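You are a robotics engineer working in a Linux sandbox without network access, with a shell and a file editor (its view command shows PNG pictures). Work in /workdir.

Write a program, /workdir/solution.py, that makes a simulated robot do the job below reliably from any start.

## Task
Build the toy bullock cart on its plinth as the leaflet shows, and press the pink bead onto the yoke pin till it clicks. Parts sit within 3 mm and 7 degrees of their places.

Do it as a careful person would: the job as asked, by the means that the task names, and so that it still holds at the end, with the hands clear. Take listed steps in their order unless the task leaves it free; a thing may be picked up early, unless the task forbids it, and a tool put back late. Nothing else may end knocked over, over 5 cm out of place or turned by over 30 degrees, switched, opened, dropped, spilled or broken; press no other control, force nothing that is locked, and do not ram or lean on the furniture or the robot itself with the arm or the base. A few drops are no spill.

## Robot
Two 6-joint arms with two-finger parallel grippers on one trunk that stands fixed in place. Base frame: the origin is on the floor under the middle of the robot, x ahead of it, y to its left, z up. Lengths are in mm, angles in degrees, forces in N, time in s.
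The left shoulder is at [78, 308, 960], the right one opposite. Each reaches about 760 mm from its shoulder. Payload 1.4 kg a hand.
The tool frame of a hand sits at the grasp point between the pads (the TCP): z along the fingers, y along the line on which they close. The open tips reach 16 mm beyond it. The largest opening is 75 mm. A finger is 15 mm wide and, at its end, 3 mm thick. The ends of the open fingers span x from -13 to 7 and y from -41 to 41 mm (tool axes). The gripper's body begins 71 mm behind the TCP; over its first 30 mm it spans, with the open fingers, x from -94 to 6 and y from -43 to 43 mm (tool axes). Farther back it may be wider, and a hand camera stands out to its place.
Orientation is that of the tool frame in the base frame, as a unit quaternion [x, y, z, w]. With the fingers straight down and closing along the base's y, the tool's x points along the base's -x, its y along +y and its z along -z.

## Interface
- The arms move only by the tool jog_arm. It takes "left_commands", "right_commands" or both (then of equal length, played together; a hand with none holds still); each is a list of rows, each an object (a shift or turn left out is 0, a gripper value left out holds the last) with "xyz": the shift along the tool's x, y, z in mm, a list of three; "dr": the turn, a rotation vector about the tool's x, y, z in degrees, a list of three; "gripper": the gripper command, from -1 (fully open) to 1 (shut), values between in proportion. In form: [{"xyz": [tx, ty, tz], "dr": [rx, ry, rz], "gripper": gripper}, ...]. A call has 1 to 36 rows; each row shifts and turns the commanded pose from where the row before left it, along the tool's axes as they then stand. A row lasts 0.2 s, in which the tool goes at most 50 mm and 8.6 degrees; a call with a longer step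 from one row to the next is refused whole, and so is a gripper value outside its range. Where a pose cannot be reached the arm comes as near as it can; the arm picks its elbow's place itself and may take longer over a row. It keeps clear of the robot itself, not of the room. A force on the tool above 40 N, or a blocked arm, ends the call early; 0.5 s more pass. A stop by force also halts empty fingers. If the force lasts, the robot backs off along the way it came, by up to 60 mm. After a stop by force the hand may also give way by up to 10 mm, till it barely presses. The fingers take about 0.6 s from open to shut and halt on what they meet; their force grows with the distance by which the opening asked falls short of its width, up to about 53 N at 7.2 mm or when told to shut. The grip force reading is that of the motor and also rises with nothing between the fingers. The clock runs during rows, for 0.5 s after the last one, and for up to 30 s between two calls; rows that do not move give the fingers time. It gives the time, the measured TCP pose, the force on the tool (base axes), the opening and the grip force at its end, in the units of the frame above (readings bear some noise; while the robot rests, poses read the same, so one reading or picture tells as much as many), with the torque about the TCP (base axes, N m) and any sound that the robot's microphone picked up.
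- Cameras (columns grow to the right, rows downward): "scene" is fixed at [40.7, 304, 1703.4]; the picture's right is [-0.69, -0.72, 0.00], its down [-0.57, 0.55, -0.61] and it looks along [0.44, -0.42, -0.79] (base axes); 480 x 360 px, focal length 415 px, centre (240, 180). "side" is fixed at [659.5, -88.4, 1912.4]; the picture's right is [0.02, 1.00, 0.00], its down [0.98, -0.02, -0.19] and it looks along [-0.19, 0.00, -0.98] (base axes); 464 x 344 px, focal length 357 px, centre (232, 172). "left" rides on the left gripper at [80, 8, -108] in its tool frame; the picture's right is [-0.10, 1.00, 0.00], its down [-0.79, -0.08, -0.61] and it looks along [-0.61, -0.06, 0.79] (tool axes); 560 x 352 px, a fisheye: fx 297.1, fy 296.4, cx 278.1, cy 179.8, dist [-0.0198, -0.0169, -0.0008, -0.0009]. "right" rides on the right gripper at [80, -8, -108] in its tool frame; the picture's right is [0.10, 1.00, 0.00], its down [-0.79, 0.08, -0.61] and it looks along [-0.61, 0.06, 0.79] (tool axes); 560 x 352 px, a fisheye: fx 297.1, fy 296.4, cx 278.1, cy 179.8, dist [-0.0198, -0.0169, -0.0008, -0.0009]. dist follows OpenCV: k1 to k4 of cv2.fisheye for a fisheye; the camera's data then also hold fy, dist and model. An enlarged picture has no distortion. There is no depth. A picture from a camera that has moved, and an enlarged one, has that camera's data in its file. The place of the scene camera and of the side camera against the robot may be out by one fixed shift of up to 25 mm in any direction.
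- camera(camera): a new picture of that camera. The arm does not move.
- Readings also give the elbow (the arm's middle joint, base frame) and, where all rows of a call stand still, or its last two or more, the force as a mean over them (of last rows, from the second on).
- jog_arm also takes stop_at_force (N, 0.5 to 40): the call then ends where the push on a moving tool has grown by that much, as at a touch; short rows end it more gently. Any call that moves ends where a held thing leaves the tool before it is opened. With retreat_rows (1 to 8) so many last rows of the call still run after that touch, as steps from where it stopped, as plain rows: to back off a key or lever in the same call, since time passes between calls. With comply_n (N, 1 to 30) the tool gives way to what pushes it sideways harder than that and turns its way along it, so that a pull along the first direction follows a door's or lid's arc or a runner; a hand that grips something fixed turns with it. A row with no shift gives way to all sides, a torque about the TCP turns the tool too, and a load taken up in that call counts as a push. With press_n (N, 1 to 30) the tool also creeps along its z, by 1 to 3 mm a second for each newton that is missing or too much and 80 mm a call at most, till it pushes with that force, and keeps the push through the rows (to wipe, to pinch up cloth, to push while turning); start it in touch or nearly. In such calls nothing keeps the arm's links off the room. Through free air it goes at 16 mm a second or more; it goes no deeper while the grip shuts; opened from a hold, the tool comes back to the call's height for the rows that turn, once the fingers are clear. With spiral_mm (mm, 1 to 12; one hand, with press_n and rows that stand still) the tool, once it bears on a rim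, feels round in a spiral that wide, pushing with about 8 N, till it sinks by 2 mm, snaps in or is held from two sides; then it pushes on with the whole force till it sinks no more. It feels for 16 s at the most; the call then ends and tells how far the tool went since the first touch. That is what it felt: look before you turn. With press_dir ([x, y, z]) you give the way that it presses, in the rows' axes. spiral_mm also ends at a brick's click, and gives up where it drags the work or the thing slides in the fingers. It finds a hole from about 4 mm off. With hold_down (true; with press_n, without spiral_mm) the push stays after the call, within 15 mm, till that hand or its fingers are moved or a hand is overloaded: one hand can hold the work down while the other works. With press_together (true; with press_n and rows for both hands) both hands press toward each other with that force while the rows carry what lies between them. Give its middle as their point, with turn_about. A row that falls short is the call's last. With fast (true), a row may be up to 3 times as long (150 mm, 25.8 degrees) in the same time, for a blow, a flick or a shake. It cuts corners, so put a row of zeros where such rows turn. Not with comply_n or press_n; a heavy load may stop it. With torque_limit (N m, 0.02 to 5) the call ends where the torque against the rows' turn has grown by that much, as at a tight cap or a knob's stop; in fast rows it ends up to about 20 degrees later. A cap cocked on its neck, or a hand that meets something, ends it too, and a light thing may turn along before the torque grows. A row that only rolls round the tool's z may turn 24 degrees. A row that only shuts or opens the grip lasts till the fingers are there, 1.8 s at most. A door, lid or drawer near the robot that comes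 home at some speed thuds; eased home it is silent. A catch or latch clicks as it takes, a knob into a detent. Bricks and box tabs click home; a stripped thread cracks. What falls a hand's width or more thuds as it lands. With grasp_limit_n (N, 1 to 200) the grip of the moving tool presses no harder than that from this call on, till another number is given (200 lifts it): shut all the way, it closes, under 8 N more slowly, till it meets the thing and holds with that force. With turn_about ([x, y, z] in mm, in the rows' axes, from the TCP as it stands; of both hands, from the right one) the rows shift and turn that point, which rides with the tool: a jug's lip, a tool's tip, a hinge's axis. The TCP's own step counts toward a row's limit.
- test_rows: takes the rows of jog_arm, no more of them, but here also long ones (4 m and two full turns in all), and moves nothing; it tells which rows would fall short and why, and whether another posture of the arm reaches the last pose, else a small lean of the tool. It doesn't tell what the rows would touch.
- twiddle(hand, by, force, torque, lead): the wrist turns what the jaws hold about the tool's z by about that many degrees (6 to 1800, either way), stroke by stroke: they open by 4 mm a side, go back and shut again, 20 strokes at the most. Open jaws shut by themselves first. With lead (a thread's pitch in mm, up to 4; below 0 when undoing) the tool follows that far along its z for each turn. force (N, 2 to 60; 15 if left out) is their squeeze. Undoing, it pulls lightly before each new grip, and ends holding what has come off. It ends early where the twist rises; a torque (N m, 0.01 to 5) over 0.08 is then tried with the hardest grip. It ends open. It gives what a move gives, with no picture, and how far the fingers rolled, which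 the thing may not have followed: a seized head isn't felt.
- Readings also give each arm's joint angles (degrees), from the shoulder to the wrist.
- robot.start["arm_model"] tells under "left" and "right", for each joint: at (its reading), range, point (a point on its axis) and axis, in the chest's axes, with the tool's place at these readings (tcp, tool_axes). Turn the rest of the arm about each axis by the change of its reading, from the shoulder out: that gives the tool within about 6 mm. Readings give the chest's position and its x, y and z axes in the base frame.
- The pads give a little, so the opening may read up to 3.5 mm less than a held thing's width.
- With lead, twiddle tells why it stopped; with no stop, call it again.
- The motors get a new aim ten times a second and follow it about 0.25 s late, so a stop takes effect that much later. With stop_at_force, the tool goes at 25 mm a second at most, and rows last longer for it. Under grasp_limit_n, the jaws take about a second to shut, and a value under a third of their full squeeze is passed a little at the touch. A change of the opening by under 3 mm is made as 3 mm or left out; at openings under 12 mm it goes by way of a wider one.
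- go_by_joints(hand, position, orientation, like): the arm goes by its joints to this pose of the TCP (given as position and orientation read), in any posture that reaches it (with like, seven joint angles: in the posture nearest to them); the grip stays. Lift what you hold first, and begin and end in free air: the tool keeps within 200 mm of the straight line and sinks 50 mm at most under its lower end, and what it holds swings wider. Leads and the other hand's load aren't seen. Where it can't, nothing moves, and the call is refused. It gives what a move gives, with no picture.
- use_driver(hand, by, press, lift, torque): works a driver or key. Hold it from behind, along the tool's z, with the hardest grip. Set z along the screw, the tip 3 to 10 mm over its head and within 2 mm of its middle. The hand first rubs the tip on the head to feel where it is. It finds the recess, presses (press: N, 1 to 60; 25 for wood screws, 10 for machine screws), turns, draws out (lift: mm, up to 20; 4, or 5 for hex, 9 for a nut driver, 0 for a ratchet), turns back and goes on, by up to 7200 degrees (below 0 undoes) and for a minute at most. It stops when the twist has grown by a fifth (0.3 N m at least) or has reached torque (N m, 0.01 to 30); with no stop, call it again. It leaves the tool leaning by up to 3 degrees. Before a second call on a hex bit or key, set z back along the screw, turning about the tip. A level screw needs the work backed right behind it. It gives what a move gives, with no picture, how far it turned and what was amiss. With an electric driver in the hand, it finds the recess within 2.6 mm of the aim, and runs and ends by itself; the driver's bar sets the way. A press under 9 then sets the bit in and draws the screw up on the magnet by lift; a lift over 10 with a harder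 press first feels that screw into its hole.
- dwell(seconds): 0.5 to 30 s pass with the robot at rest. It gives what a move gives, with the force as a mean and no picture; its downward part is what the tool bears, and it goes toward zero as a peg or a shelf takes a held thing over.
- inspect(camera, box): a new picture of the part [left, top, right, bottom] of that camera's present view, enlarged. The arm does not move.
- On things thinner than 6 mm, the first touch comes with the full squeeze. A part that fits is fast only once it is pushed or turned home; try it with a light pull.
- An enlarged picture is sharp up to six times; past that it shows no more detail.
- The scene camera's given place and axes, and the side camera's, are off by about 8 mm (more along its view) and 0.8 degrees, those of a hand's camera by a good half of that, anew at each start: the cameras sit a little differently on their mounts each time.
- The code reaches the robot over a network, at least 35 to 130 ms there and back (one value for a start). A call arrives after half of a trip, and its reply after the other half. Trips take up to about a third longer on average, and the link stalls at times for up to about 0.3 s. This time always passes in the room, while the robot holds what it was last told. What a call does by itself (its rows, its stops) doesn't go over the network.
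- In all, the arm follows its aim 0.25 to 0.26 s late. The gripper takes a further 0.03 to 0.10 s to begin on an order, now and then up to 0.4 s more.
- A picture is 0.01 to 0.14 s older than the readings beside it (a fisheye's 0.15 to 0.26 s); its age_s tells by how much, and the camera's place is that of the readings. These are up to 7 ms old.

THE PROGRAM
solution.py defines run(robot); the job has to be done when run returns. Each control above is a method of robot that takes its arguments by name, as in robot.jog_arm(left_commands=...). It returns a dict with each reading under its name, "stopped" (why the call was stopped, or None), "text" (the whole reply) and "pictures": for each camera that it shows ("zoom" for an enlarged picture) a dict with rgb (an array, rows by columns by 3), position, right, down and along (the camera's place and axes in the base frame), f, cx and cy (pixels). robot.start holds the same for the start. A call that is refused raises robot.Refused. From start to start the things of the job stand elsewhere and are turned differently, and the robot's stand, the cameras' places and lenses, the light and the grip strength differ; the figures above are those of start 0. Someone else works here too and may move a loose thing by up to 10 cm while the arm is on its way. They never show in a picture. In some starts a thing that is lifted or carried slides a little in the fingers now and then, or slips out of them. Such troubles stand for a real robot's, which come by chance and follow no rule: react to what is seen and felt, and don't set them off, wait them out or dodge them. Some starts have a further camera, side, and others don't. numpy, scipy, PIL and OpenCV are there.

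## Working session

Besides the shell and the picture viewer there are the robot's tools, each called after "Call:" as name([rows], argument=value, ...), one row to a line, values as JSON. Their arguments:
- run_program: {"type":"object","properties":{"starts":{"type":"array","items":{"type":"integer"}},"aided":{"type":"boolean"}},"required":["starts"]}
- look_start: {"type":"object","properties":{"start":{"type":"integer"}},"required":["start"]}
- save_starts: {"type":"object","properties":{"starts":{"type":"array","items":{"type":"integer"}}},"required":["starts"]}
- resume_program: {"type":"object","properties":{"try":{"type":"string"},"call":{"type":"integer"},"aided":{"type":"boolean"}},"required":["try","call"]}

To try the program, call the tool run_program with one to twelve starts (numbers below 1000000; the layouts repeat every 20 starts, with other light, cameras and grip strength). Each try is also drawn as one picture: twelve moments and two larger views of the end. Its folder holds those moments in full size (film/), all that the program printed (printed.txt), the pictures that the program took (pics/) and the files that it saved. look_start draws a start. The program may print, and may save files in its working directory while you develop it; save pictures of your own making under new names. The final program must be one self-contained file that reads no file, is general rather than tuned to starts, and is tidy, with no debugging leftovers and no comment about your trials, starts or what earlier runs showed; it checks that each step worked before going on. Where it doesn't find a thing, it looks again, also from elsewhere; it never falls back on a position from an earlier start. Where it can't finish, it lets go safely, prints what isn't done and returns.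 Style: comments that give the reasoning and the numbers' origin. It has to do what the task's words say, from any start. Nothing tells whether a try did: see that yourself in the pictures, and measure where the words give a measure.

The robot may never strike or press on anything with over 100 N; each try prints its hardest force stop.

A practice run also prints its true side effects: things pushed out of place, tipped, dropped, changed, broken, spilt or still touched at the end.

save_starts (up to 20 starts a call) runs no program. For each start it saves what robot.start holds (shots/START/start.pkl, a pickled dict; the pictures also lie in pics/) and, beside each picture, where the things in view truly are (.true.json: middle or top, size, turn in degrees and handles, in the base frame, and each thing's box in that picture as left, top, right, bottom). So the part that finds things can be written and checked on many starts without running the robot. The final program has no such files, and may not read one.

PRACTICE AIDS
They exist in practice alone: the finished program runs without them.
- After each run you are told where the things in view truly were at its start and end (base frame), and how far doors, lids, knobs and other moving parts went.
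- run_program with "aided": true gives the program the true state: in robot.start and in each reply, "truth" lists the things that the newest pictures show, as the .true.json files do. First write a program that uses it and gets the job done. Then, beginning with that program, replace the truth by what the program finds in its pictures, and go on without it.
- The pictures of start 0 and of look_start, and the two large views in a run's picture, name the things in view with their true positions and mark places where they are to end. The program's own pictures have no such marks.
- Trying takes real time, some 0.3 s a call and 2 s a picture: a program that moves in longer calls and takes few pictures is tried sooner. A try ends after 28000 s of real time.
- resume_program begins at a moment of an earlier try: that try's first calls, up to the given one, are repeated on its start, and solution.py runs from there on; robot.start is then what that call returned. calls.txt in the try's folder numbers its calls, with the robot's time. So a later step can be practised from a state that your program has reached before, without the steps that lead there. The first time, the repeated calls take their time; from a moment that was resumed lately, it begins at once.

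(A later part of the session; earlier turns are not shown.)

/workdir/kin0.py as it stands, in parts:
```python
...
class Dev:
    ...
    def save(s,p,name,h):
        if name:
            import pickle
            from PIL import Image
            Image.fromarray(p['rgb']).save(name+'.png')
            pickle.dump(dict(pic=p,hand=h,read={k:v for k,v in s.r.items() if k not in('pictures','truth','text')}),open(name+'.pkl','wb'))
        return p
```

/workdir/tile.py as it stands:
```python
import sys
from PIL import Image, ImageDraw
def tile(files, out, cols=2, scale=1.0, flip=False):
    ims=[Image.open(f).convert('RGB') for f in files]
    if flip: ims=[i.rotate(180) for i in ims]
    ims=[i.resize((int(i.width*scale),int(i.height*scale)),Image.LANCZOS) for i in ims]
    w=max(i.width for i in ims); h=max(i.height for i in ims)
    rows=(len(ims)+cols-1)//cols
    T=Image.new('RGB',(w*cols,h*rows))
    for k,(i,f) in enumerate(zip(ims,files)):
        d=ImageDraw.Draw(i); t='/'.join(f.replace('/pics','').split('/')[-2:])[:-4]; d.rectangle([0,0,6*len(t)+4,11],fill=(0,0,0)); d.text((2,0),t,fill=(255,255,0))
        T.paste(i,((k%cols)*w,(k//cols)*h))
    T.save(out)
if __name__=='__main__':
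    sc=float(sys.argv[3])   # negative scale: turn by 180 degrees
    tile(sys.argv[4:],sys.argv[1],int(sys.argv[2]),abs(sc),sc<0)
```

```bash
cd /workdir && cat solution.py && ls runs runs/004_start0 runs/002_start0 && ls shots/0 shots/0/pics && python3 -c "
import json;d=json.load(open([f for f in __import__('glob').glob('shots/0/pics/*scene*.true.json')][0]));print(json.dumps(d)[:3500])"
```

```text
import numpy as np, sys, os, time, pickle
sys.path.insert(0,'/workdir')
from kin0 import *
def run(robot):
    d=Dev(robot)
    Q={h:np.radians([SIDE[h]*75,-5,95,80,0,0]) for h in SIDE}
    R={h:path_rows(h,d.cmd[h],fk(h,Q[h])) for h in SIDE}; n=max(len(v) for v in R.values())
    d.r=robot.jog_arm(**{h+'_commands':R[h]+[{}]*(n-len(R[h])) for h in SIDE})
    for h in SIDE: d.cmd[h]=fk(h,Q[h])
    for c in ('scene','side'):
        if c not in d.pic0: continue
        p=d.pic0[c]; H,W=p['rgb'].shape[:2]
        for name,(x0,x1,y0,y1) in dict(R=(220,830,-660,-150),M=(260,760,-280,230),L=(260,760,100,610)).items():
            uv=proj(p,np.array([[x,y,z] for x in (x0,x1) for y in (y0,y1) for z in (740,800)],float))
            lo=np.clip(uv.min(0),0,[W,H]); hi=np.clip(uv.max(0),0,[W,H])
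            r=robot.inspect(camera=c,box=[int(lo[0]),int(lo[1]),int(hi[0]),int(hi[1])])
            d.save(r['pictures']['zoom'],c+'_'+name,c)
runs:
002_start0
003_start0
004_start0
005_start0
005_start27
006_start0
007_start0
007_start1
008_start6
009_start0
010_start0
010_start1
010_start2
010_start3
010_start4
010_start5
010_start6
010_start7
010_start8
010_start9
011_start10
011_start11
011_start12
011_start13
011_start14
011_start15
011_start16
011_start17
011_start18
011_start19

runs/002_start0:
calls.txt
film
film.png
leaf.png
leaf1.png
leaf2.png
leaf3.png
leaf4.png
leaf_s.png
pics
plinth.png
plinth_s.png
printed.txt
solution.py
trayA.png
trayA_s.png
trayB.png
trayB_s.png

runs/004_start0:
bedside_0.pkl
bedside_0.png
bedside_1.pkl
bedside_1.png
bedside_2.pkl
bedside_2.png
bedside_3.pkl
bedside_3.png
bedside_4.pkl
bedside_4.png
bedside_f.pkl
bedside_f.png
bedtop_0.pkl
bedtop_0.png
bedtop_1.pkl
bedtop_1.png
bedtop_2.pkl
bedtop_2.png
bedtop_3.pkl
bedtop_3.png
bedtop_f.pkl
bedtop_f.png
bull_0.pkl
bull_0.png
bull_f.pkl
bull_f.png
calls.txt
driver_0.pkl
driver_0.png
driver_1.pkl
driver_1.png
driver_f.pkl
driver_f.png
film
film.png
leaf_f.pkl
leaf_f.png
pics
plinthL_0.pkl
plinthL_0.png
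plinthL_1.pkl
plinthL_1.png
plinthL_2.pkl
plinthL_2.png
plinthL_f.pkl
plinthL_f.png
plinthR_0.pkl
plinthR_0.png
plinthR_1.pkl
plinthR_1.png
plinthR_f.pkl
plinthR_f.png
printed.txt
rails2_0.pkl
rails2_0.png
rails2_1.pkl
rails2_1.png
rails2_2.pkl
rails2_2.png
rails2_f.pkl
rails2_f.png
rails_0.pkl
rails_0.png
rails_1.pkl
rails_1.png
rails_2.pkl
rails_2.png
rails_f.pkl
rails_f.png
solution.py
stakes_0.pkl
stakes_0.png
stakes_1.pkl
stakes_1.png
stakes_2.pkl
stakes_2.png
stakes_f.pkl
stakes_f.png
wheel2_0.pkl
wheel2_0.png
wheel2_1.pkl
wheel2_1.png
wheel2_2.pkl
wheel2_2.png
wheel2_f.pkl
wheel2_f.png
wheel_0.pkl
wheel_0.png
wheel_1.pkl
wheel_1.png
wheel_2.pkl
wheel_2.png
wheel_f.pkl
wheel_f.png
shots/0:
pics
start.pkl

shots/0/pics:
000_left.json
000_left.png
000_left.true.json
000_right.json
000_right.png
000_right.true.json
000_scene.json
000_scene.png
000_scene.true.json
000_side.json
000_side.png
000_side.true.json
{"time_s": 0.0, "things": [{"name": "cart plinth", "centre": [581.0, -77.0, 777.0], "size": [276.0, 128.0, 75.0], "yaw": -90.0, "tilt": 0, "foot_top_z": [740.0, 815.0], "box": [154, 158, 261, 245]}, {"name": "brass linchpin", "centre": [542.0, 373.0, 755.0], "size": [12.0, 12.0, 30.0], "yaw": 55.0, "tilt": 2, "foot_top_z": [740.0, 771.0], "box": [64, 315, 71, 322]}, {"name": "cart side rail", "centre": [550.0, -324.0, 768.0], "size": [112.0, 12.0, 8.0], "yaw": -85.0, "tilt": 0, "foot_top_z": [764.0, 772.0], "box": [266, 141, 293, 166]}, {"name": "cart wheel", "centre": [495.0, 156.0, 785.0], "size": [83.0, 83.0, 20.0], "yaw": -90.0, "tilt": 90, "foot_top_z": [743.0, 828.0], "box": [141, 252, 172, 281]}, {"name": "cart wheel", "centre": [495.0, 281.0, 785.0], "size": [83.0, 83.0, 20.0], "yaw": -90.0, "tilt": 90, "foot_top_z": [743.0, 828.0], "box": [93, 287, 128, 317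]}, {"name": "brass linchpin", "centre": [416.0, 55.0, 755.0], "size": [12.0, 12.0, 30.0], "yaw": 15.0, "tilt": 2, "foot_top_z": [740.0, 771.0], "box": [208, 264, 214, 271]}, {"name": "cart side rail", "centre": [595.0, -320.0, 768.0], "size": [112.0, 12.0, 8.0], "yaw": -85.0, "tilt": 0, "foot_top_z": [764.0, 772.0], "box": [254, 134, 281, 158]}, {"name": "red cart stake", "centre": [446.0, -341.0, 777.0], "size": [12.0, 12.0, 61.0], "yaw": 95.0, "tilt": 0, "foot_top_z": [747.0, 808.0], "box": [308, 161, 314, 175]}, {"name": "wooden bullock", "centre": [675.0, -431.0, 798.0], "size": [108.0, 28.0, 85.0], "yaw": 155.0, "tilt": 0, "foot_top_z": [756.0, 841.0], "box": [264, 93, 283, 121]}, {"name": "yellow cart stake", "centre": [442.0, -291.0, 777.0], "size": [12.0, 12.0, 61.0], "yaw": 95.0, "tilt": 0, "foot_top_z": [747.0, 808.0], "box": [297, 172, 303, 185]}, {"name": "red cart stake", "centre": [450.0, -391.0, 777.0], "size": [12.0, 12.0, 61.0], "yaw": 95.0, "tilt": 0, "foot_top_z": [747.0, 808.0], "box": [318, 151, 324, 165]}, {"name": "red cart stake", "centre": [492.0, -287.0, 777.0], "size": [12.0, 12.0, 61.0], "yaw": 95.0, "tilt": 0, "foot_top_z": [747.0, 808.0], "box": [283, 162, 288, 176]}, {"name": "cart bed", "centre": [610.0, 218.0, 782.0], "size": [234.0, 142.0, 42.0], "yaw": -90.0, "tilt": 0, "foot_top_z": [761.0, 803.0], "box": [58, 221, 149, 292]}, {"name": "yellow cart stake", "centre": [500.0, -386.0, 777.0], "size": [12.0, 12.0, 61.0], "yaw": 95.0, "tilt": 0, "foot_top_z": [747.0, 808.0], "box": [304, 143, 310, 156]}, {"name": "red cart stake", "centre": [496.0, -337.0, 777.0], "size": [12.0, 12.0, 61.0], "yaw": 95.0, "tilt": 0, "foot_top_z": [747.0, 808.0], "box": [294, 152, 299, 166]}, {"name": "toy milk churn", "centre": [359.0, -366.0, 753.0], "size":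 [28.0, 28.0, 56.0], "yaw": -55.0, "tilt": 97, "foot_top_z": [732.0, 773.0], "box": [330, 180, 349, 195]}]}
```

```bash
cd /workdir && python3 tile.py v/a.png 3 -0.9 runs/004_start0/bedtop_[0-3].png runs/004_start0/bedside_[0-4].png && python3 tile.py v/b.png 3 -0.9 runs/004_start0/wheel_[0-2].png runs/004_start0/wheel2_[0-2].png runs/004_start0/plinthL_[0-2].png
```

```text
(no output)
```

View /workdir/v/a.png

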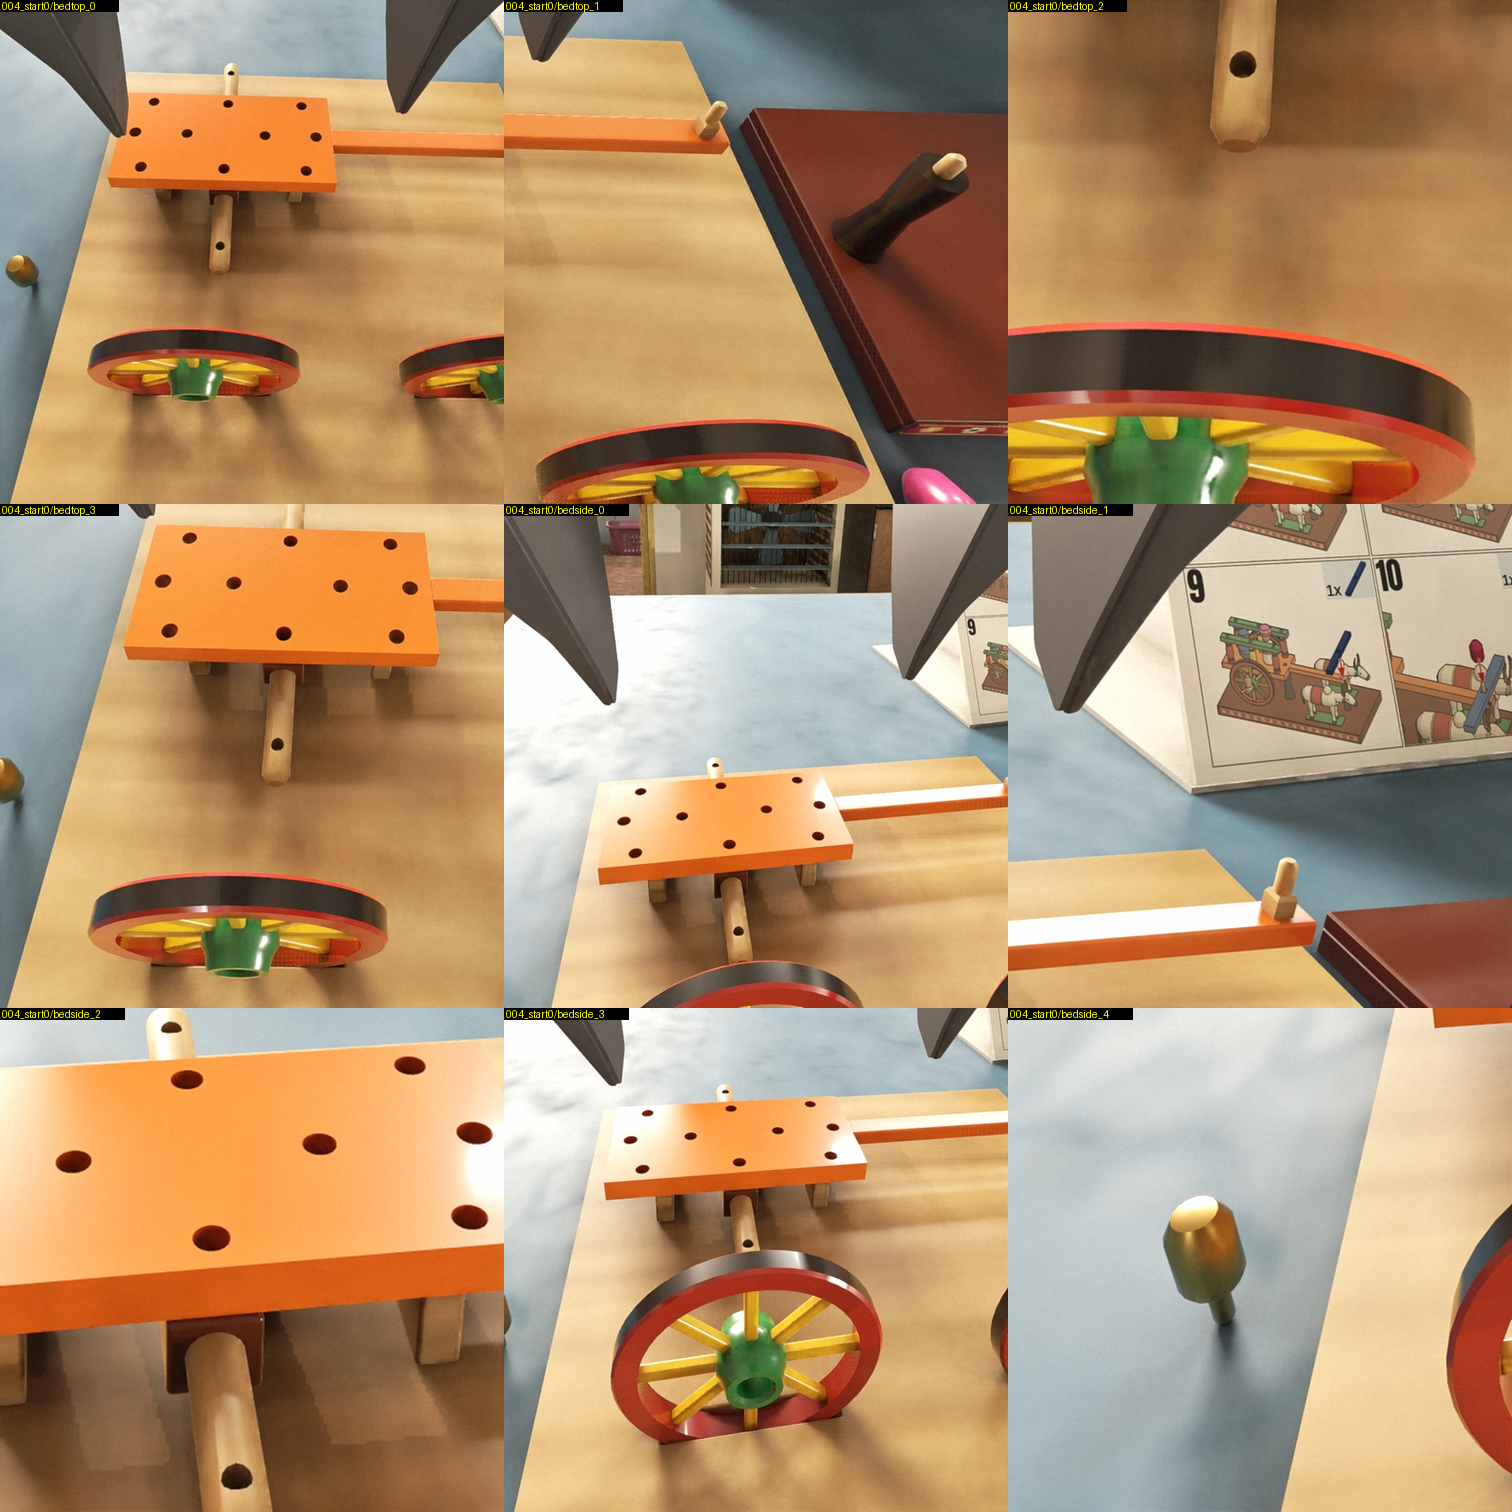

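View /workdir/v/b.png

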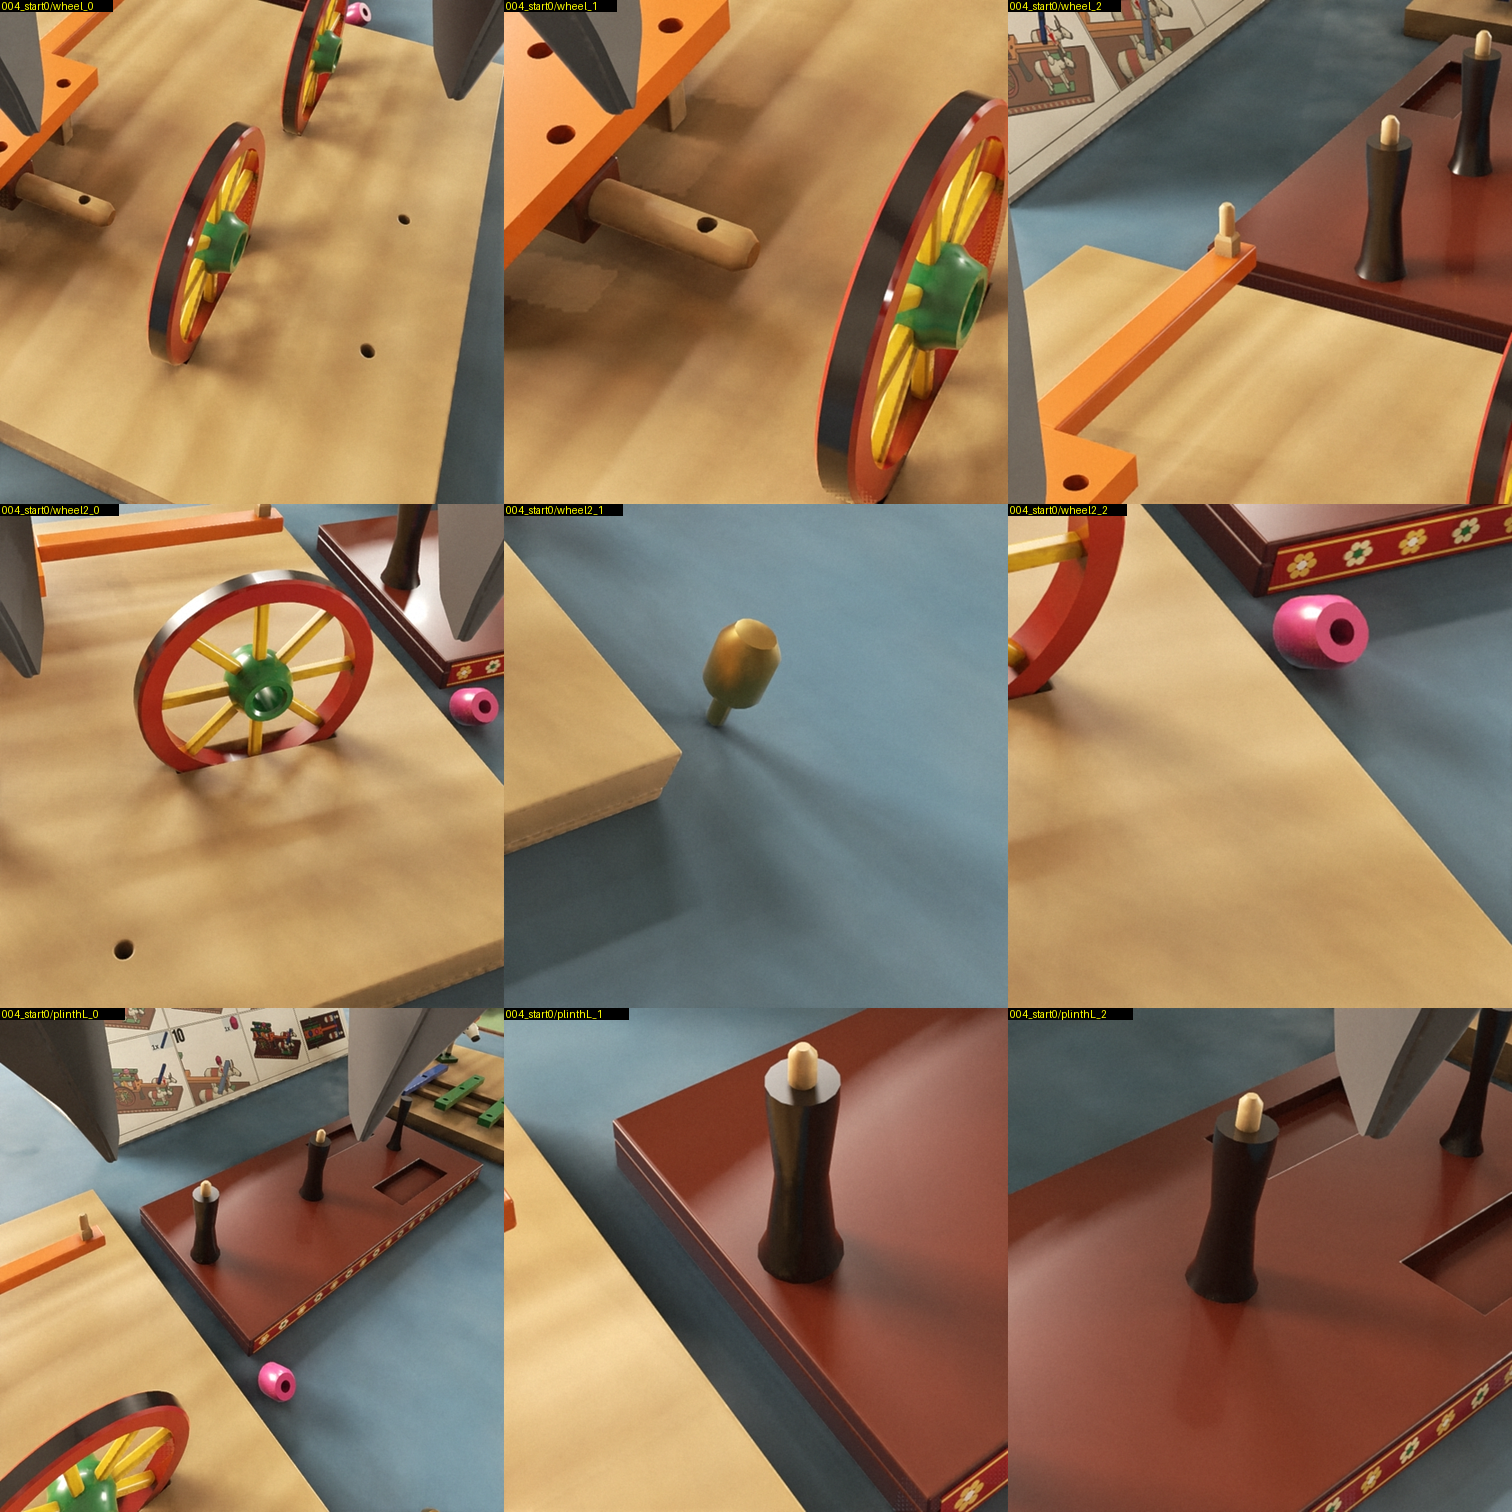

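```bash
cd /workdir && python3 tile.py v/a.png 4 -0.7 runs/004_start0/stakes_[0-2].png runs/004_start0/rails_[0-2].png runs/004_start0/rails2_[0-2].png runs/004_start0/plinthR_[0-1].png runs/004_start0/driver_[0-1].png runs/004_start0/bull_0.png && ls runs/009_start0 && python3 tile.py v/b.png 4 -0.7 runs/009_start0/g*.png runs/009_start0/own*.png
```

```text
calls.txt
film
film.png
g0_a.pkl
g0_a.png
g0_b.pkl
g0_b.png
g1_a.pkl
g1_a.png
g1_b.pkl
g1_b.png
g1_c.pkl
g1_c.png
g2_a.pkl
g2_a.png
g2_b.pkl
g2_b.png
g3_a.pkl
g3_a.png
g3_b.pkl
g3_b.png
own_half.pkl
own_half.png
own_open.pkl
own_open.png
own_shut.pkl
own_shut.png
pics
printed.txt
solution.py
```

View /workdir/v/a.png

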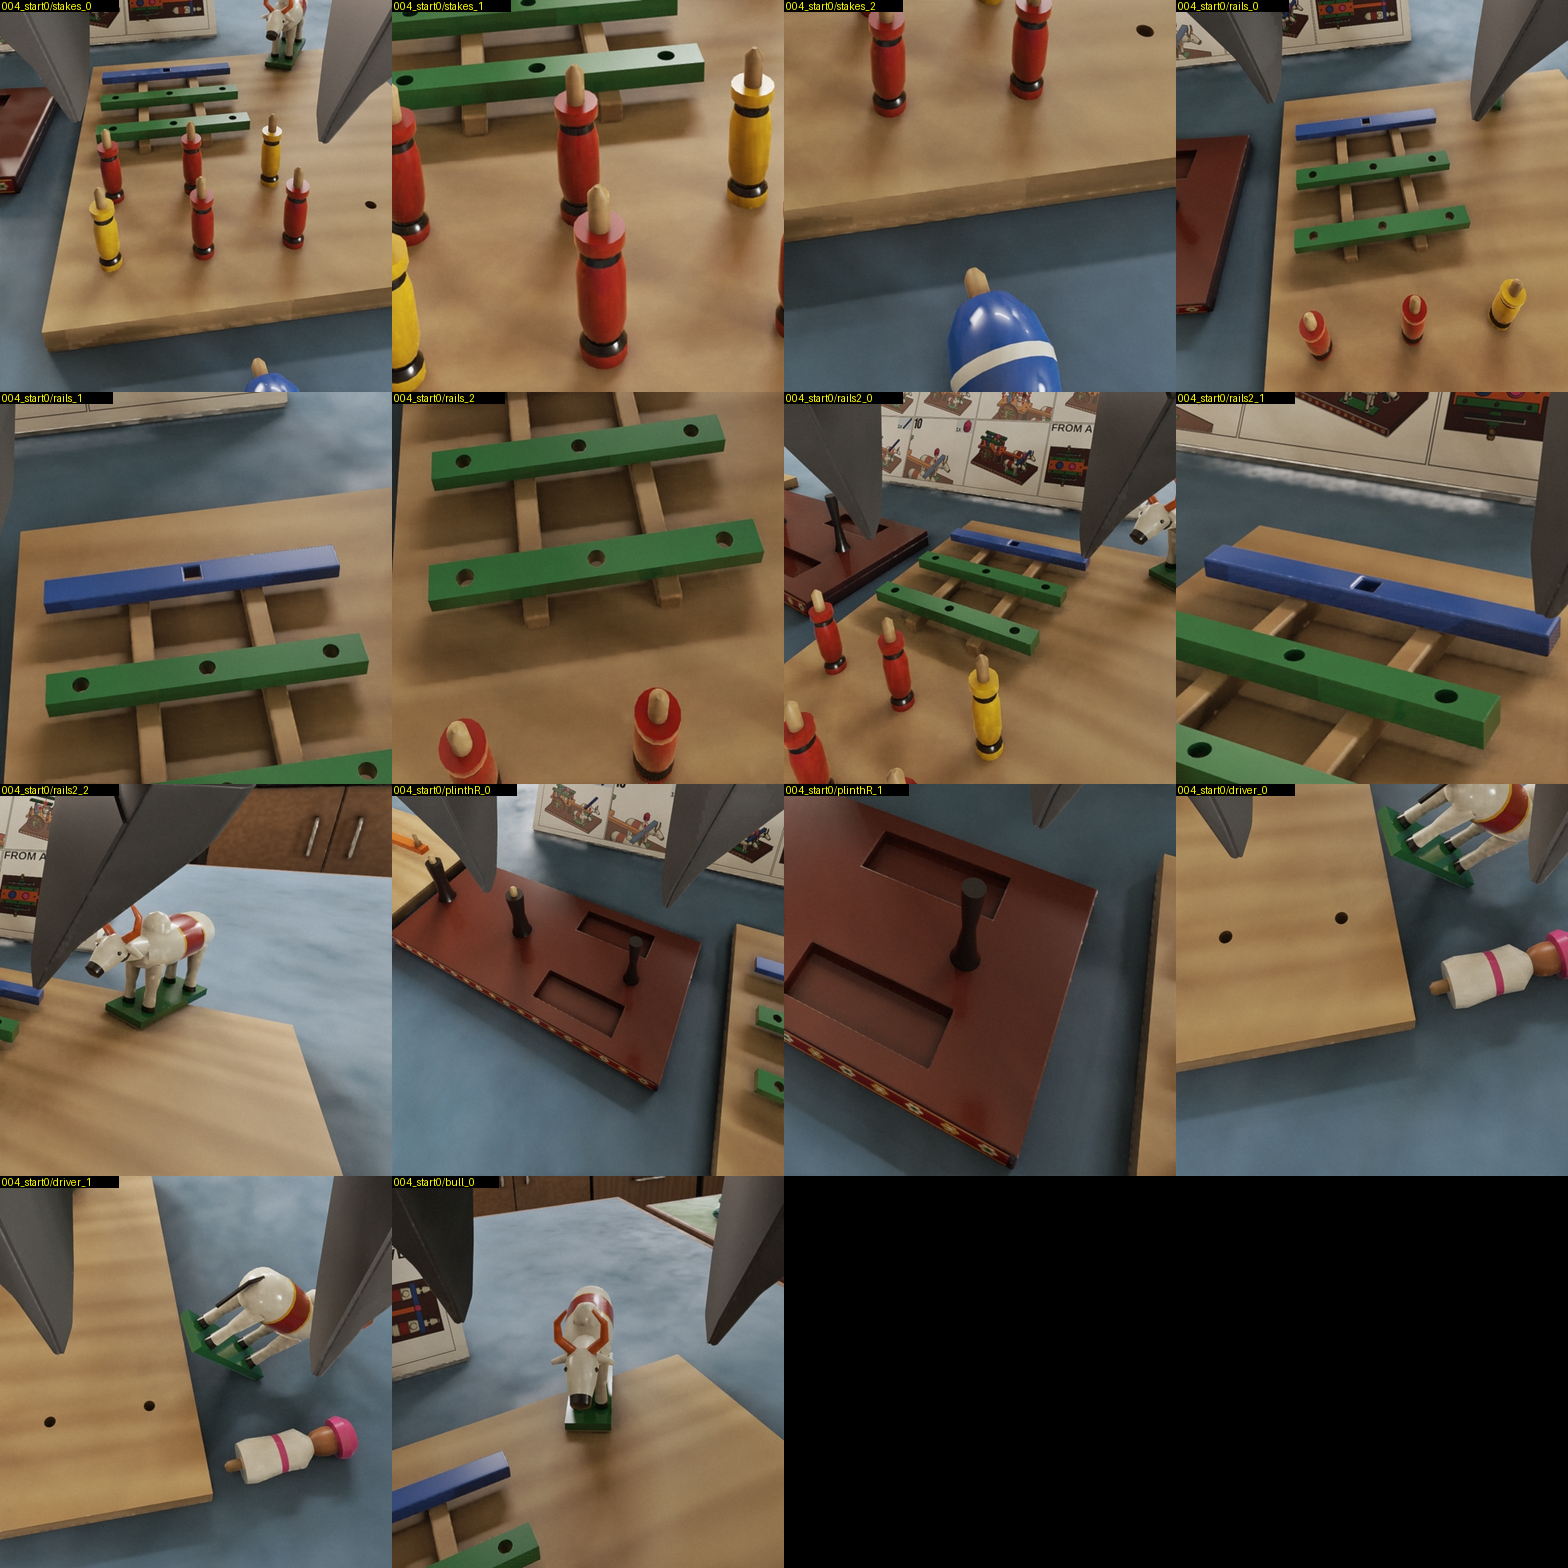

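View /workdir/v/b.png

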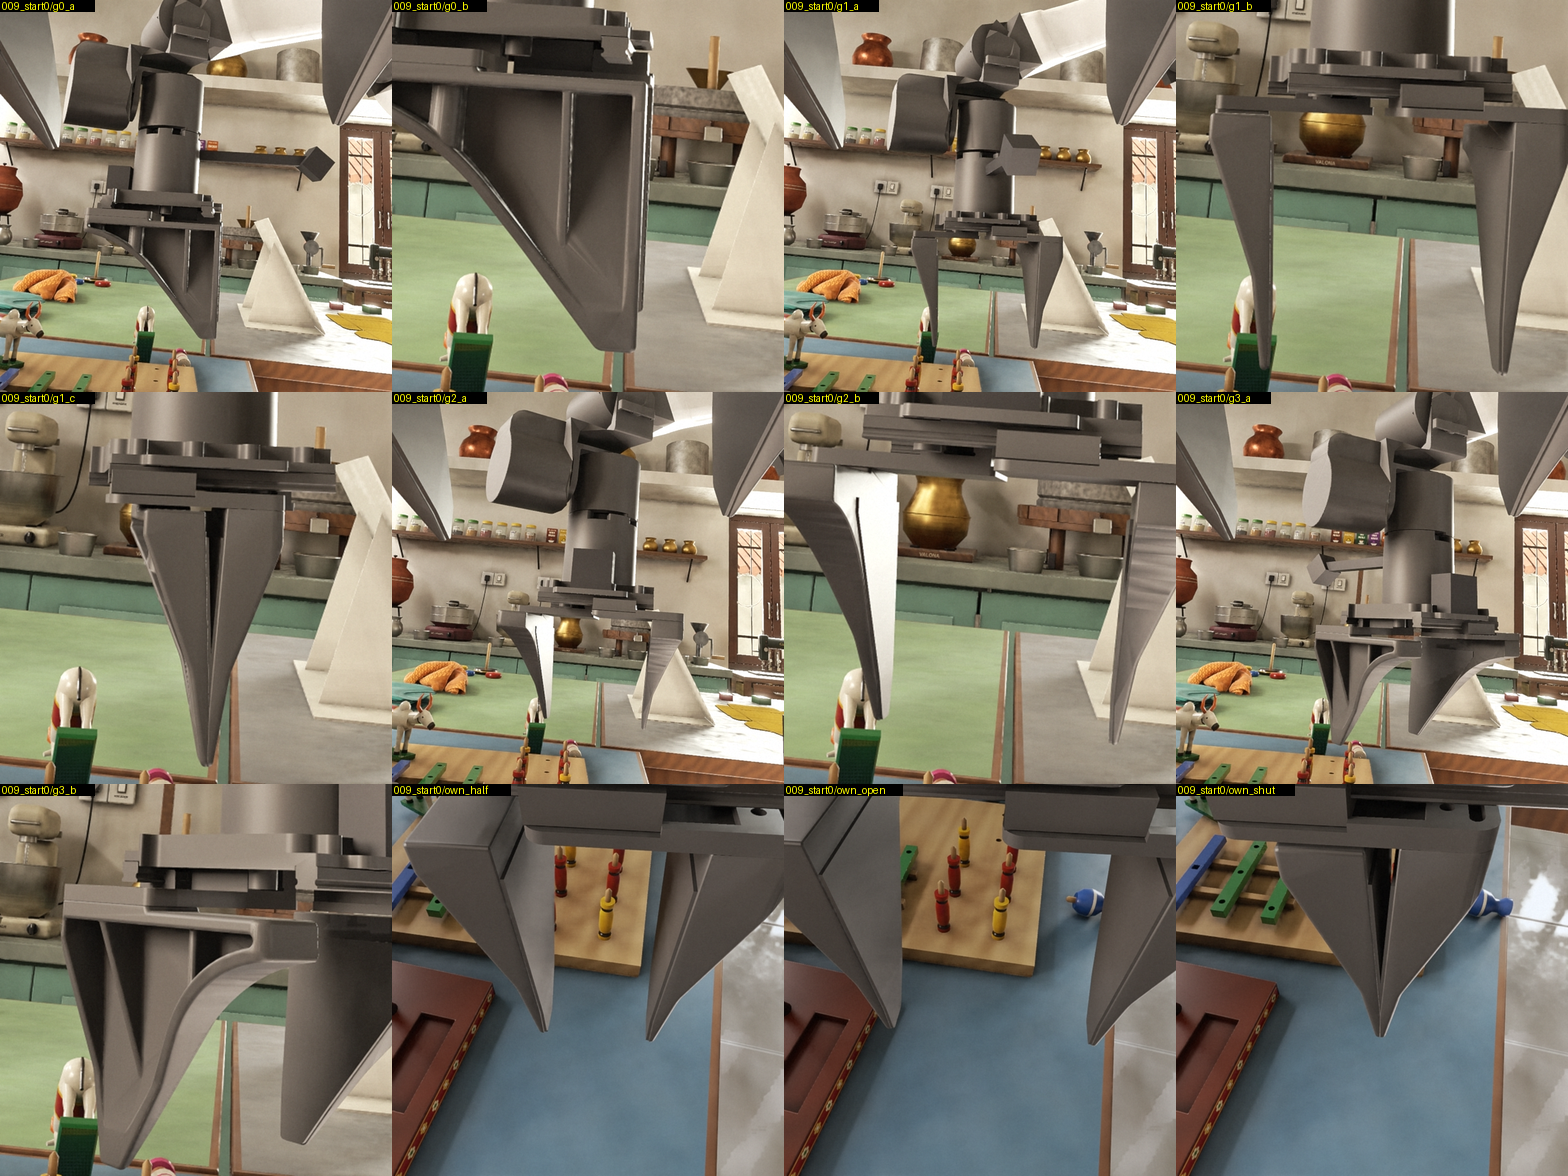

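```bash
mkdir -p /workdir/src && cd /workdir/src && cat > a_geometry.py <<'EOF'
import itertools

import cv2
import numpy as np
from scipy.spatial import ConvexHull, cKDTree
from scipy.spatial.transform import Rotation

X, Y, Z = np.eye(3)
DEG = np.pi / 180


# ---------------------------------------------------------------- poses (4 x 4 matrices, mm)

def unit(v):
    v = np.asarray(v, float)
    return v / np.maximum(np.linalg.norm(v, axis=-1, keepdims=True), 1e-12)


def frame(rotation=np.eye(3), position=(0, 0, 0)):
    """A pose, or a stack of poses, from rotation matrices and positions."""
    rotation, position = np.asarray(rotation, float), np.asarray(position, float)
    pose = np.zeros(np.broadcast_shapes(rotation.shape[:-2], position.shape[:-1]) + (4, 4))
    pose[..., :3, :3], pose[..., :3, 3], pose[..., 3, 3] = rotation, position, 1
    return pose


def shift(*position):
    return frame(position=position[0] if len(position) == 1 else position)


def turn(axis, angle=1.0):
    """The turn about an axis by an angle in radians, or by each of an array of angles."""
    vector = np.asarray(angle, float)[..., None] * np.asarray(axis, float)
    return frame(Rotation.from_rotvec(vector.reshape(-1, 3)).as_matrix().reshape(vector.shape[:-1] + (3, 3)))


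def inverse(pose):
    rotation = np.swapaxes(pose[..., :3, :3], -1, -2)
    return frame(rotation, -(rotation @ pose[..., :3, 3:])[..., 0])


def carry(pose, points):
    """Points of a frame, given in the frame that its pose is given in."""
    return np.asarray(points, float) @ np.swapaxes(pose[..., :3, :3], -1, -2) + (
        pose[..., None, :3, 3] if pose.ndim > 2 else pose[:3, 3])


def rotvec(pose):
    return Rotation.from_matrix(pose[..., :3, :3]).as_rotvec()


def small_pose(step):
    """The pose for six numbers: a rotation vector and a shift."""
    return shift(step[3:]) @ turn(step[:3])


def adjoint(pose):
    """Maps a small motion in a frame's own axes to the same motion about the origin of the outer frame."""
    rotation = pose[:3, :3]
    return np.block([[rotation, np.zeros((3, 3))], [np.cross(pose[:3, 3], rotation.T).T, rotation]])


def along(axis, position=(0, 0, 0)):
    """A frame whose z lies along the axis."""
    z = unit(axis)
    x = unit(np.cross(Y if abs(z[1]) < 0.9 else X, z))
    return frame(np.c_[x, np.cross(z, x), z], position)


def angle_between(a, b):
    return np.arccos(np.clip(np.sum(unit(a) * unit(b), -1), -1, 1))


def dot(a, b):
    return np.einsum('...i,...i->...', a, b)


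# ---------------------------------------------------------------- solids

class Lathe:
    """A turned solid. The profile runs from bottom to top as (radius, height[, paint up to here])."""

    def __init__(self, paint, profile, pose=np.eye(4)):
        self.pose, self.paints = pose, []
        for point in profile[1:]:
            self.paints.append(PAINT_NUMBER[point[2] if len(point) > 2 else paint])
        self.profile = np.array([point[:2] for point in profile], float)


class Block:
    """The convex hull of some corners."""

    def __init__(self, paint, corners):
        self.paint, self.corners = PAINT_NUMBER[paint], np.array(corners, float)


def box(paint, xs, ys, zs):
    return Block(paint, list(itertools.product(xs, ys, zs)))


def rod(paint, start, end, radius, end_radius=None):
    length = np.linalg.norm(np.subtract(end, start))
    return Lathe(paint, [(0, 0), (radius, 0), (end_radius or radius, length), (0, length)],
                 along(np.subtract(end, start), start))


def ball(paint, centre, radius, length=None, axis=Z):
    arc = np.linspace(0, np.pi, 9)
    return Lathe(paint, list(zip(radius * np.sin(arc), -(length or radius) * np.cos(arc))), along(axis, centre))


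def mouth(centre, radius, axis=Z):
    """A hole as it looks from outside: a dark disc that lies just on the surface."""
    return Lathe('hole', [(radius, 0), (radius, 0.03), (0, 0.04)], along(axis, centre))


def steps(length, spacing, least=1):
    """Fractions that divide a length evenly."""
    count = max(least, int(length / spacing + 0.63))
    return (np.arange(count) + 0.5) / count


class Shape:
    """A rigid set of solids, laid out for ray casting, for finding its edges and for clearance checks."""

    def __init__(self, solids, spacing=1.0, grain=2.5):
        self.spacing, self.grain = spacing, grain
        self.cones, self.planes, self.blocks, self.creases, self.flanks, self.skin = [], [], [], [], [], []
        for solid in solids:
            (self.add_lathe if isinstance(solid, Lathe) else self.add_block)(solid)
        self.cones = np.reshape(self.cones, (-1, 12))     # base, axis, radius, its growth, height, paint, reach, side
        self.planes = np.reshape(self.planes, (-1, 16, 4))
        self.blocks = np.reshape(self.blocks, (-1, 5))    # middle, reach, paint
        self.creases = np.vstack(self.creases)            # point, tangent, both normals, sharp or not, spacing
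        self.flanks = np.vstack(self.flanks + [np.zeros((0, 11))])   # point of the axis, axis, radius, normal, side, spacing
        skin = np.vstack(self.skin)
        self.points, self.normals, self.paints = skin[:, :3], skin[:, 3:6], skin[:, 6].astype(int)
        self.middle = (self.points.min(0) + self.points.max(0)) / 2
        self.reach = np.linalg.norm(self.points - self.middle, axis=1).max() + grain
        # A golden-ratio sequence: any share of the edge points picked by it is spread evenly.
        self.lots = np.arange(len(self.creases) + len(self.flanks)) * 0.6180339887 % 1

    def add_lathe(self, lathe):
        x, y, axis = lathe.pose[:3, :3].T
        origin, profile = lathe.pose[:3, 3], lathe.profile
        spans = np.diff(profile, axis=0)
        normals = unit(spans[:, ::-1] * [1, -1])

        def ring(radius, spacing, least, phase=0.0):
            angles = 2 * np.pi * (steps(2 * np.pi * radius, spacing, least) + phase)
            return np.outer(np.cos(angles), x) + np.outer(np.sin(angles), y)

        for i, ((radius, height), (wider, higher), (outward, upward)) in enumerate(zip(profile, spans, normals)):
            base, length, paint = origin + height * axis, np.hypot(wider, higher), lathe.paints[i]
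            rise = higher if abs(higher) > 0.01 else 0.01      # a flat face is a very low cone
            reach = np.hypot(max(radius, radius + wider), higher / 2)
            self.cones.append([*base, *axis, radius, wider, rise, paint, reach, 1])
            for t in steps(length, self.grain):
                out = ring(radius + t * wider, self.grain, 3, 0.37 * t)
                self.skin.append(np.c_[base + t * higher * axis + (radius + t * wider) * out,
                                       outward * out + upward * axis, np.full(len(out), paint)])
            if abs(outward) > 0.2 and length > 0.2:
                ts = steps(length, self.spacing)
                self.flanks += [np.array([[*(base + t * higher * axis), *axis, radius + t * wider, outward, upward,
                                           side, length / len(ts)] for t in ts]) for side in (1, -1)]
            if radius > 0 and (i > 0 or np.allclose(profile[0], profile[-1])):
                out = ring(radius, self.spacing, 16)
                sharp = normals[i - 1] @ normals[i] < np.cos(28 * DEG) or lathe.paints[i - 1] != paint
                self.creases.append(np.c_[base + radius * out, np.cross(axis, out),
                                          normals[i - 1, 0] * out + normals[i - 1, 1] * axis, outward * out + upward * axis,
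                                          np.tile([sharp, 2 * np.pi * radius / len(out)], (len(out), 1))])

    def add_block(self, block):
        corners, hull = block.corners, ConvexHull(block.corners)
        faces = {}
        for plane in hull.equations:
            faces[tuple(np.flatnonzero(abs(corners @ plane[:3] + plane[3]) < 1e-6))] = plane
        faces = sorted(faces.items())
        self.planes.append(np.array([faces[i % len(faces)][1] for i in range(16)]))
        middle = corners.mean(0)
        self.blocks.append([*middle, np.linalg.norm(corners - middle, axis=1).max(), block.paint])
        for (one, plane), (other, next_plane) in itertools.combinations(faces, 2):
            ends = corners[sorted(set(one) & set(other))]
            if len(ends) == 2:
                length = np.linalg.norm(ends[1] - ends[0])
                ts = steps(length, self.spacing)
                sharp = plane[:3] @ next_plane[:3] < np.cos(28 * DEG)
                self.creases.append(np.c_[ends[0] + np.outer(ts, ends[1] - ends[0]), np.tile(
                    [*unit(ends[1] - ends[0]), *plane[:3], *next_plane[:3], sharp, length / len(ts)], (len(ts), 1))])
                ts = steps(length, self.grain)
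                self.skin.append(np.c_[ends[0] + np.outer(ts, ends[1] - ends[0]), np.tile(
                    [*unit(plane[:3] + next_plane[:3]), block.paint], (len(ts), 1))])
        for members, plane in faces:
            face = along(plane[:3], corners[members[0]])
            flat = carry(inverse(face), corners[list(members)])
            low, size = flat.min(0), np.ptp(flat, axis=0)
            grid = np.meshgrid(*[low[k] + size[k] * steps(size[k], self.grain) for k in (0, 1)], [0])
            points = carry(face, np.stack(grid, -1).reshape(-1, 3))
            points = points[(points @ hull.equations[:, :3].T + hull.equations[:, 3]).max(1) < 1e-6]
            self.skin.append(np.c_[points, np.tile([*plane[:3], block.paint], (len(points), 1))])

    def outline(self, eye):
        """Points and tangents of all edges, whether each may show from the eye, and the length it stands for."""
        c, f = self.creases, self.flanks
        one, other = dot(eye - c[:, :3], c[:, 6:9]) > 0, dot(eye - c[:, :3], c[:, 9:12]) > 0
        shows = (one != other) | (one & (c[:, 12] > 0))
        # A cone's silhouette lies where its normal is square to the line of sight.
        axis, radius, outward, upward, side = f[:, 3:6], f[:, 6], f[:, 7], f[:, 8], f[:, 9]
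        height = dot(eye - f[:, :3], axis)
        toward = eye - f[:, :3] - height[:, None] * axis
        cos = (radius - upward * height / outward) / (np.linalg.norm(toward, axis=1) + 1e-9)
        sin = side * np.sqrt(np.clip(1 - cos * cos, 0, 1))
        out = cos[:, None] * unit(toward) + sin[:, None] * np.cross(axis, unit(toward))
        return (np.vstack([c[:, :3], f[:, :3] + radius[:, None] * out]),
                np.vstack([c[:, 3:6], outward[:, None] * axis - upward[:, None] * out]),
                np.r_[shows, abs(cos) < 0.98], np.r_[c[:, 13], f[:, 10]])


class Stage:
    """Placed shapes as seen from one eye; tells what rays from that eye meet first."""

    def __init__(self, placed, eye):
        cones, planes, blocks = [], [], []
        for number, (shape, pose) in enumerate(placed):
            rotation, position = pose[:3, :3], pose[:3, 3] - eye
            c, b, normals = shape.cones, shape.blocks, shape.planes[..., :3] @ rotation.T
            cones.append(np.c_[c[:, :3] @ rotation.T + position, c[:, 3:6] @ rotation.T, c[:, 6:11], np.full(len(c), number)])
            planes.append(np.dstack([normals, shape.planes[..., 3] - normals @ position]))
            blocks.append(np.c_[b[:, :3] @ rotation.T + position, b[:, 3:], np.full(len(b), number)])
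        self.cones, self.planes, self.blocks = np.vstack(cones), np.vstack(planes), np.vstack(blocks)

    @staticmethod
    def near_pairs(rays, middles, reaches):
        """The rays and solids for which the ray meets the solid's bounding ball."""
        square = dot(middles, middles) - reaches ** 2
        least = np.where(square > 0, np.sqrt(abs(square)), -1e9)
        return np.nonzero(rays @ middles.T > least)

    def cast(self, rays):
        """For each unit ray: distance, number of the shape (-1 for none), paint and normal."""
        c = self.cones
        i, k = self.near_pairs(rays, c[:, :3] + c[:, 3:6] * c[:, 8:9] / 2, c[:, 10])
        c, d = c[k], rays[i]
        base, axis, slope = c[:, :3], c[:, 3:6], c[:, 7] / c[:, 8]
        z0, z1 = -dot(base, axis), dot(d, axis)
        r0, r1 = c[:, 6] + slope * z0, slope * z1
        qa, qb, qc = 1 - z1 * z1 - r1 * r1, -dot(base, d) - z0 * z1 - r0 * r1, dot(base, base) - z0 * z0 - r0 * r0
        square = qb * qb - qa * qc
        ts = (np.array([[1], [-1]]) * np.sqrt(abs(square)) - qb) / (qa + 1e-15)
        share = (z0 + ts * z1) / c[:, 8]
        t = np.where((square > 0) & (share >= 0) & (share <= 1) & (ts > 0), ts, np.inf).min(0)
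        hit = np.isfinite(t)
        c, t, i, axis = c[hit], t[hit], i[hit], axis[hit]
        out = t[:, None] * d[hit] - c[:, :3]
        out = unit(out - dot(out, axis)[:, None] * axis)
        hits = [np.c_[i, t, c[:, 11], c[:, 9], unit(c[:, 8:9] * out - c[:, 7:8] * axis)]]

        i, k = self.near_pairs(rays, self.blocks[:, :3], self.blocks[:, 3])
        planes = self.planes[k]
        facing = dot(planes[..., :3], rays[i, None]) + 1e-12
        ts = -planes[..., 3] / facing
        entries = np.where(facing < 0, ts, -np.inf)
        t = entries.max(1)
        hit = (t < np.where(facing > 0, ts, np.inf).min(1)) & (t > 0)
        hits.append(np.c_[i, t, self.blocks[k, 5], self.blocks[k, 4], planes[np.arange(len(k)), entries.argmax(1), :3]][hit])

        hits = np.vstack(hits)
        hits = hits[np.argsort(hits[:, 1])]
        which, first = np.unique(hits[:, 0].astype(int), return_index=True)
        result = np.tile([1e5, -1, 0, 0, 0, 0], (len(rays), 1))
        result[which] = hits[first, 1:]
        return result[:, 0], result[:, 1].astype(int), result[:, 2].astype(int), result[:, 3:]
EOF
cd /workdir && python3 - <<'EOF'
import pickle,glob,json,numpy as np
for f in sorted(glob.glob('runs/004_start0/*_[0-9].pkl')):
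    d=pickle.load(open(f,'rb'));p=d['pic']
    print(f.split('/')[-1],d['hand'],np.round(p['position']),round(p['f']),round(p['cx']),round(p['cy']))
print({k:v for k,v in p.items() if k!='rgb'})
EOF
cat runs/009_start0/solution.py
```

```text
bedside_0.pkl left [359. 298. 948.] 559 275 406
bedside_1.pkl left [359. 298. 947.] 1153 833 413
bedside_2.pkl left [360. 298. 947.] 1659 216 836
bedside_3.pkl left [359. 298. 947.] 598 257 548
bedside_4.pkl left [359. 298. 947.] 1236 -304 883
bedtop_0.pkl left [ 448.  260. 1024.] 527 268 473
bedtop_1.pkl left [ 448.  259. 1024.] 778 748 549
bedtop_2.pkl left [ 448.  259. 1024.] 1522 155 1146
bedtop_3.pkl left [ 448.  260. 1024.] 720 181 633
bull_0.pkl right [ 468. -358.  942.] 656 286 416
driver_0.pkl right [ 358. -521. 1014.] 778 262 534
driver_1.pkl right [ 358. -521. 1014.] 668 294 373
plinthL_0.pkl left [407. 154. 982.] 468 295 446
plinthL_1.pkl left [407. 154. 982.] 1347 122 736
plinthL_2.pkl left [407. 154. 982.] 1368 556 517
plinthR_0.pkl right [ 434. -214. 1014.] 465 298 452
plinthR_1.pkl right [ 434. -214. 1014.] 883 441 629
rails2_0.pkl right [ 412. -466.  922.] 559 285 406
rails2_1.pkl right [ 412. -466.  922.] 1422 428 450
rails2_2.pkl right [ 412. -466.  922.] 582 669 354
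rails_0.pkl right [ 431. -324. 1004.] 533 280 466
rails_1.pkl right [ 430. -323. 1004.] 1126 268 463
rails_2.pkl right [ 430. -323. 1004.] 1025 297 751
stakes_0.pkl right [ 271. -341.  953.] 643 277 451
stakes_1.pkl right [ 271. -341.  953.] 1401 275 618
stakes_2.pkl right [ 271. -341.  953.] 980 422 803
wheel2_0.pkl left [310. 227. 950.] 808 284 467
wheel2_1.pkl left [310. 227. 949.] 1170 937 801
wheel2_2.pkl left [310. 227. 949.] 1566 704 682
wheel_0.pkl left [432. 441. 997.] 794 287 508
wheel_1.pkl left [432. 441. 997.] 1356 24 601
wheel_2.pkl left [432. 441. 997.] 1417 118 97
{'position': array([432. , 440.9, 997.1]), 'right': array([0.9384, 0.3451, 0.0163]), 'down': array([ 0.1926, -0.5615,  0.8047]), 'along': array([ 0.2868, -0.752 , -0.5935]), 'f': 1416.7, 'cx': 117.6, 'cy': 97.3, 'age_s': 0.168}
import numpy as np, sys, os, time, pickle
sys.path.insert(0,'/workdir')
from kin0 import *
def tool(P,az,tilt):
    T=np.eye(4); T[:3,:3]=Rz(np.radians(az))@Ry(np.radians(180-tilt)); T[:3,3]=P; return T
def run(robot):
    d=Dev(robot); h='right'
    P=np.array([420,-130,890.])
    T=view_pose('left',P+[0,0,60],-90,0,420,up=16,zmin=880); print(T,np.degrees(ik('left',T)))
    d.go('left',T)
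    for k,az in enumerate([0,-80,90,135]):
        d.go(h,tool(P,az,0),grip=-1)
        d.zoom('left',P+[0,0,90],2.6,'g%d_a'%k); d.zoom('left',P+[0,0,20],6,'g%d_b'%k)
        if k==1:
            d.zoom('right',P,2,'own_open')
            d.r=robot.jog_arm(right_commands=[{'gripper':0}]); print(d.r['right_grip_width']); d.zoom('right',P,2,'own_half')
            d.r=robot.jog_arm(right_commands=[{'gripper':1}]); print(d.r['right_grip_width']); d.zoom('right',P,2,'own_shut')
            d.zoom('left',P+[0,0,20],6,'g%d_c'%k)
```

```bash
cd /workdir && python3 - <<'EOF'
from PIL import Image
import numpy as np
def crop(n,box,s):
    im=Image.open(f'runs/004_start0/{n}.png').convert('RGB').rotate(180).crop(box); return im.resize((int(im.width*s),int(im.height*s)),Image.LANCZOS)
L=[crop('stakes_1',(200,240,400,550),2.4),crop('stakes_1',(440,50,560,310),2.8),crop('bedside_4',(130,180,330,400),3),crop('driver_1',(300,320,540,460),3.5),crop('rails2_2',(100,140,340,380),3),crop('wheel2_2',(270,70,430,210),3.5)]
T=Image.new('RGB',(1600,1480)); pos=[(0,0),(490,0),(840,0),(0,760),(860,740),(0,1100)]
for i,p in zip(L[:5],pos): T.paste(i,p)
T.paste(L[5].resize((280,245)),(0,1240))
T.save('v/a.png')
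EOF
```

```text
(no output)
```

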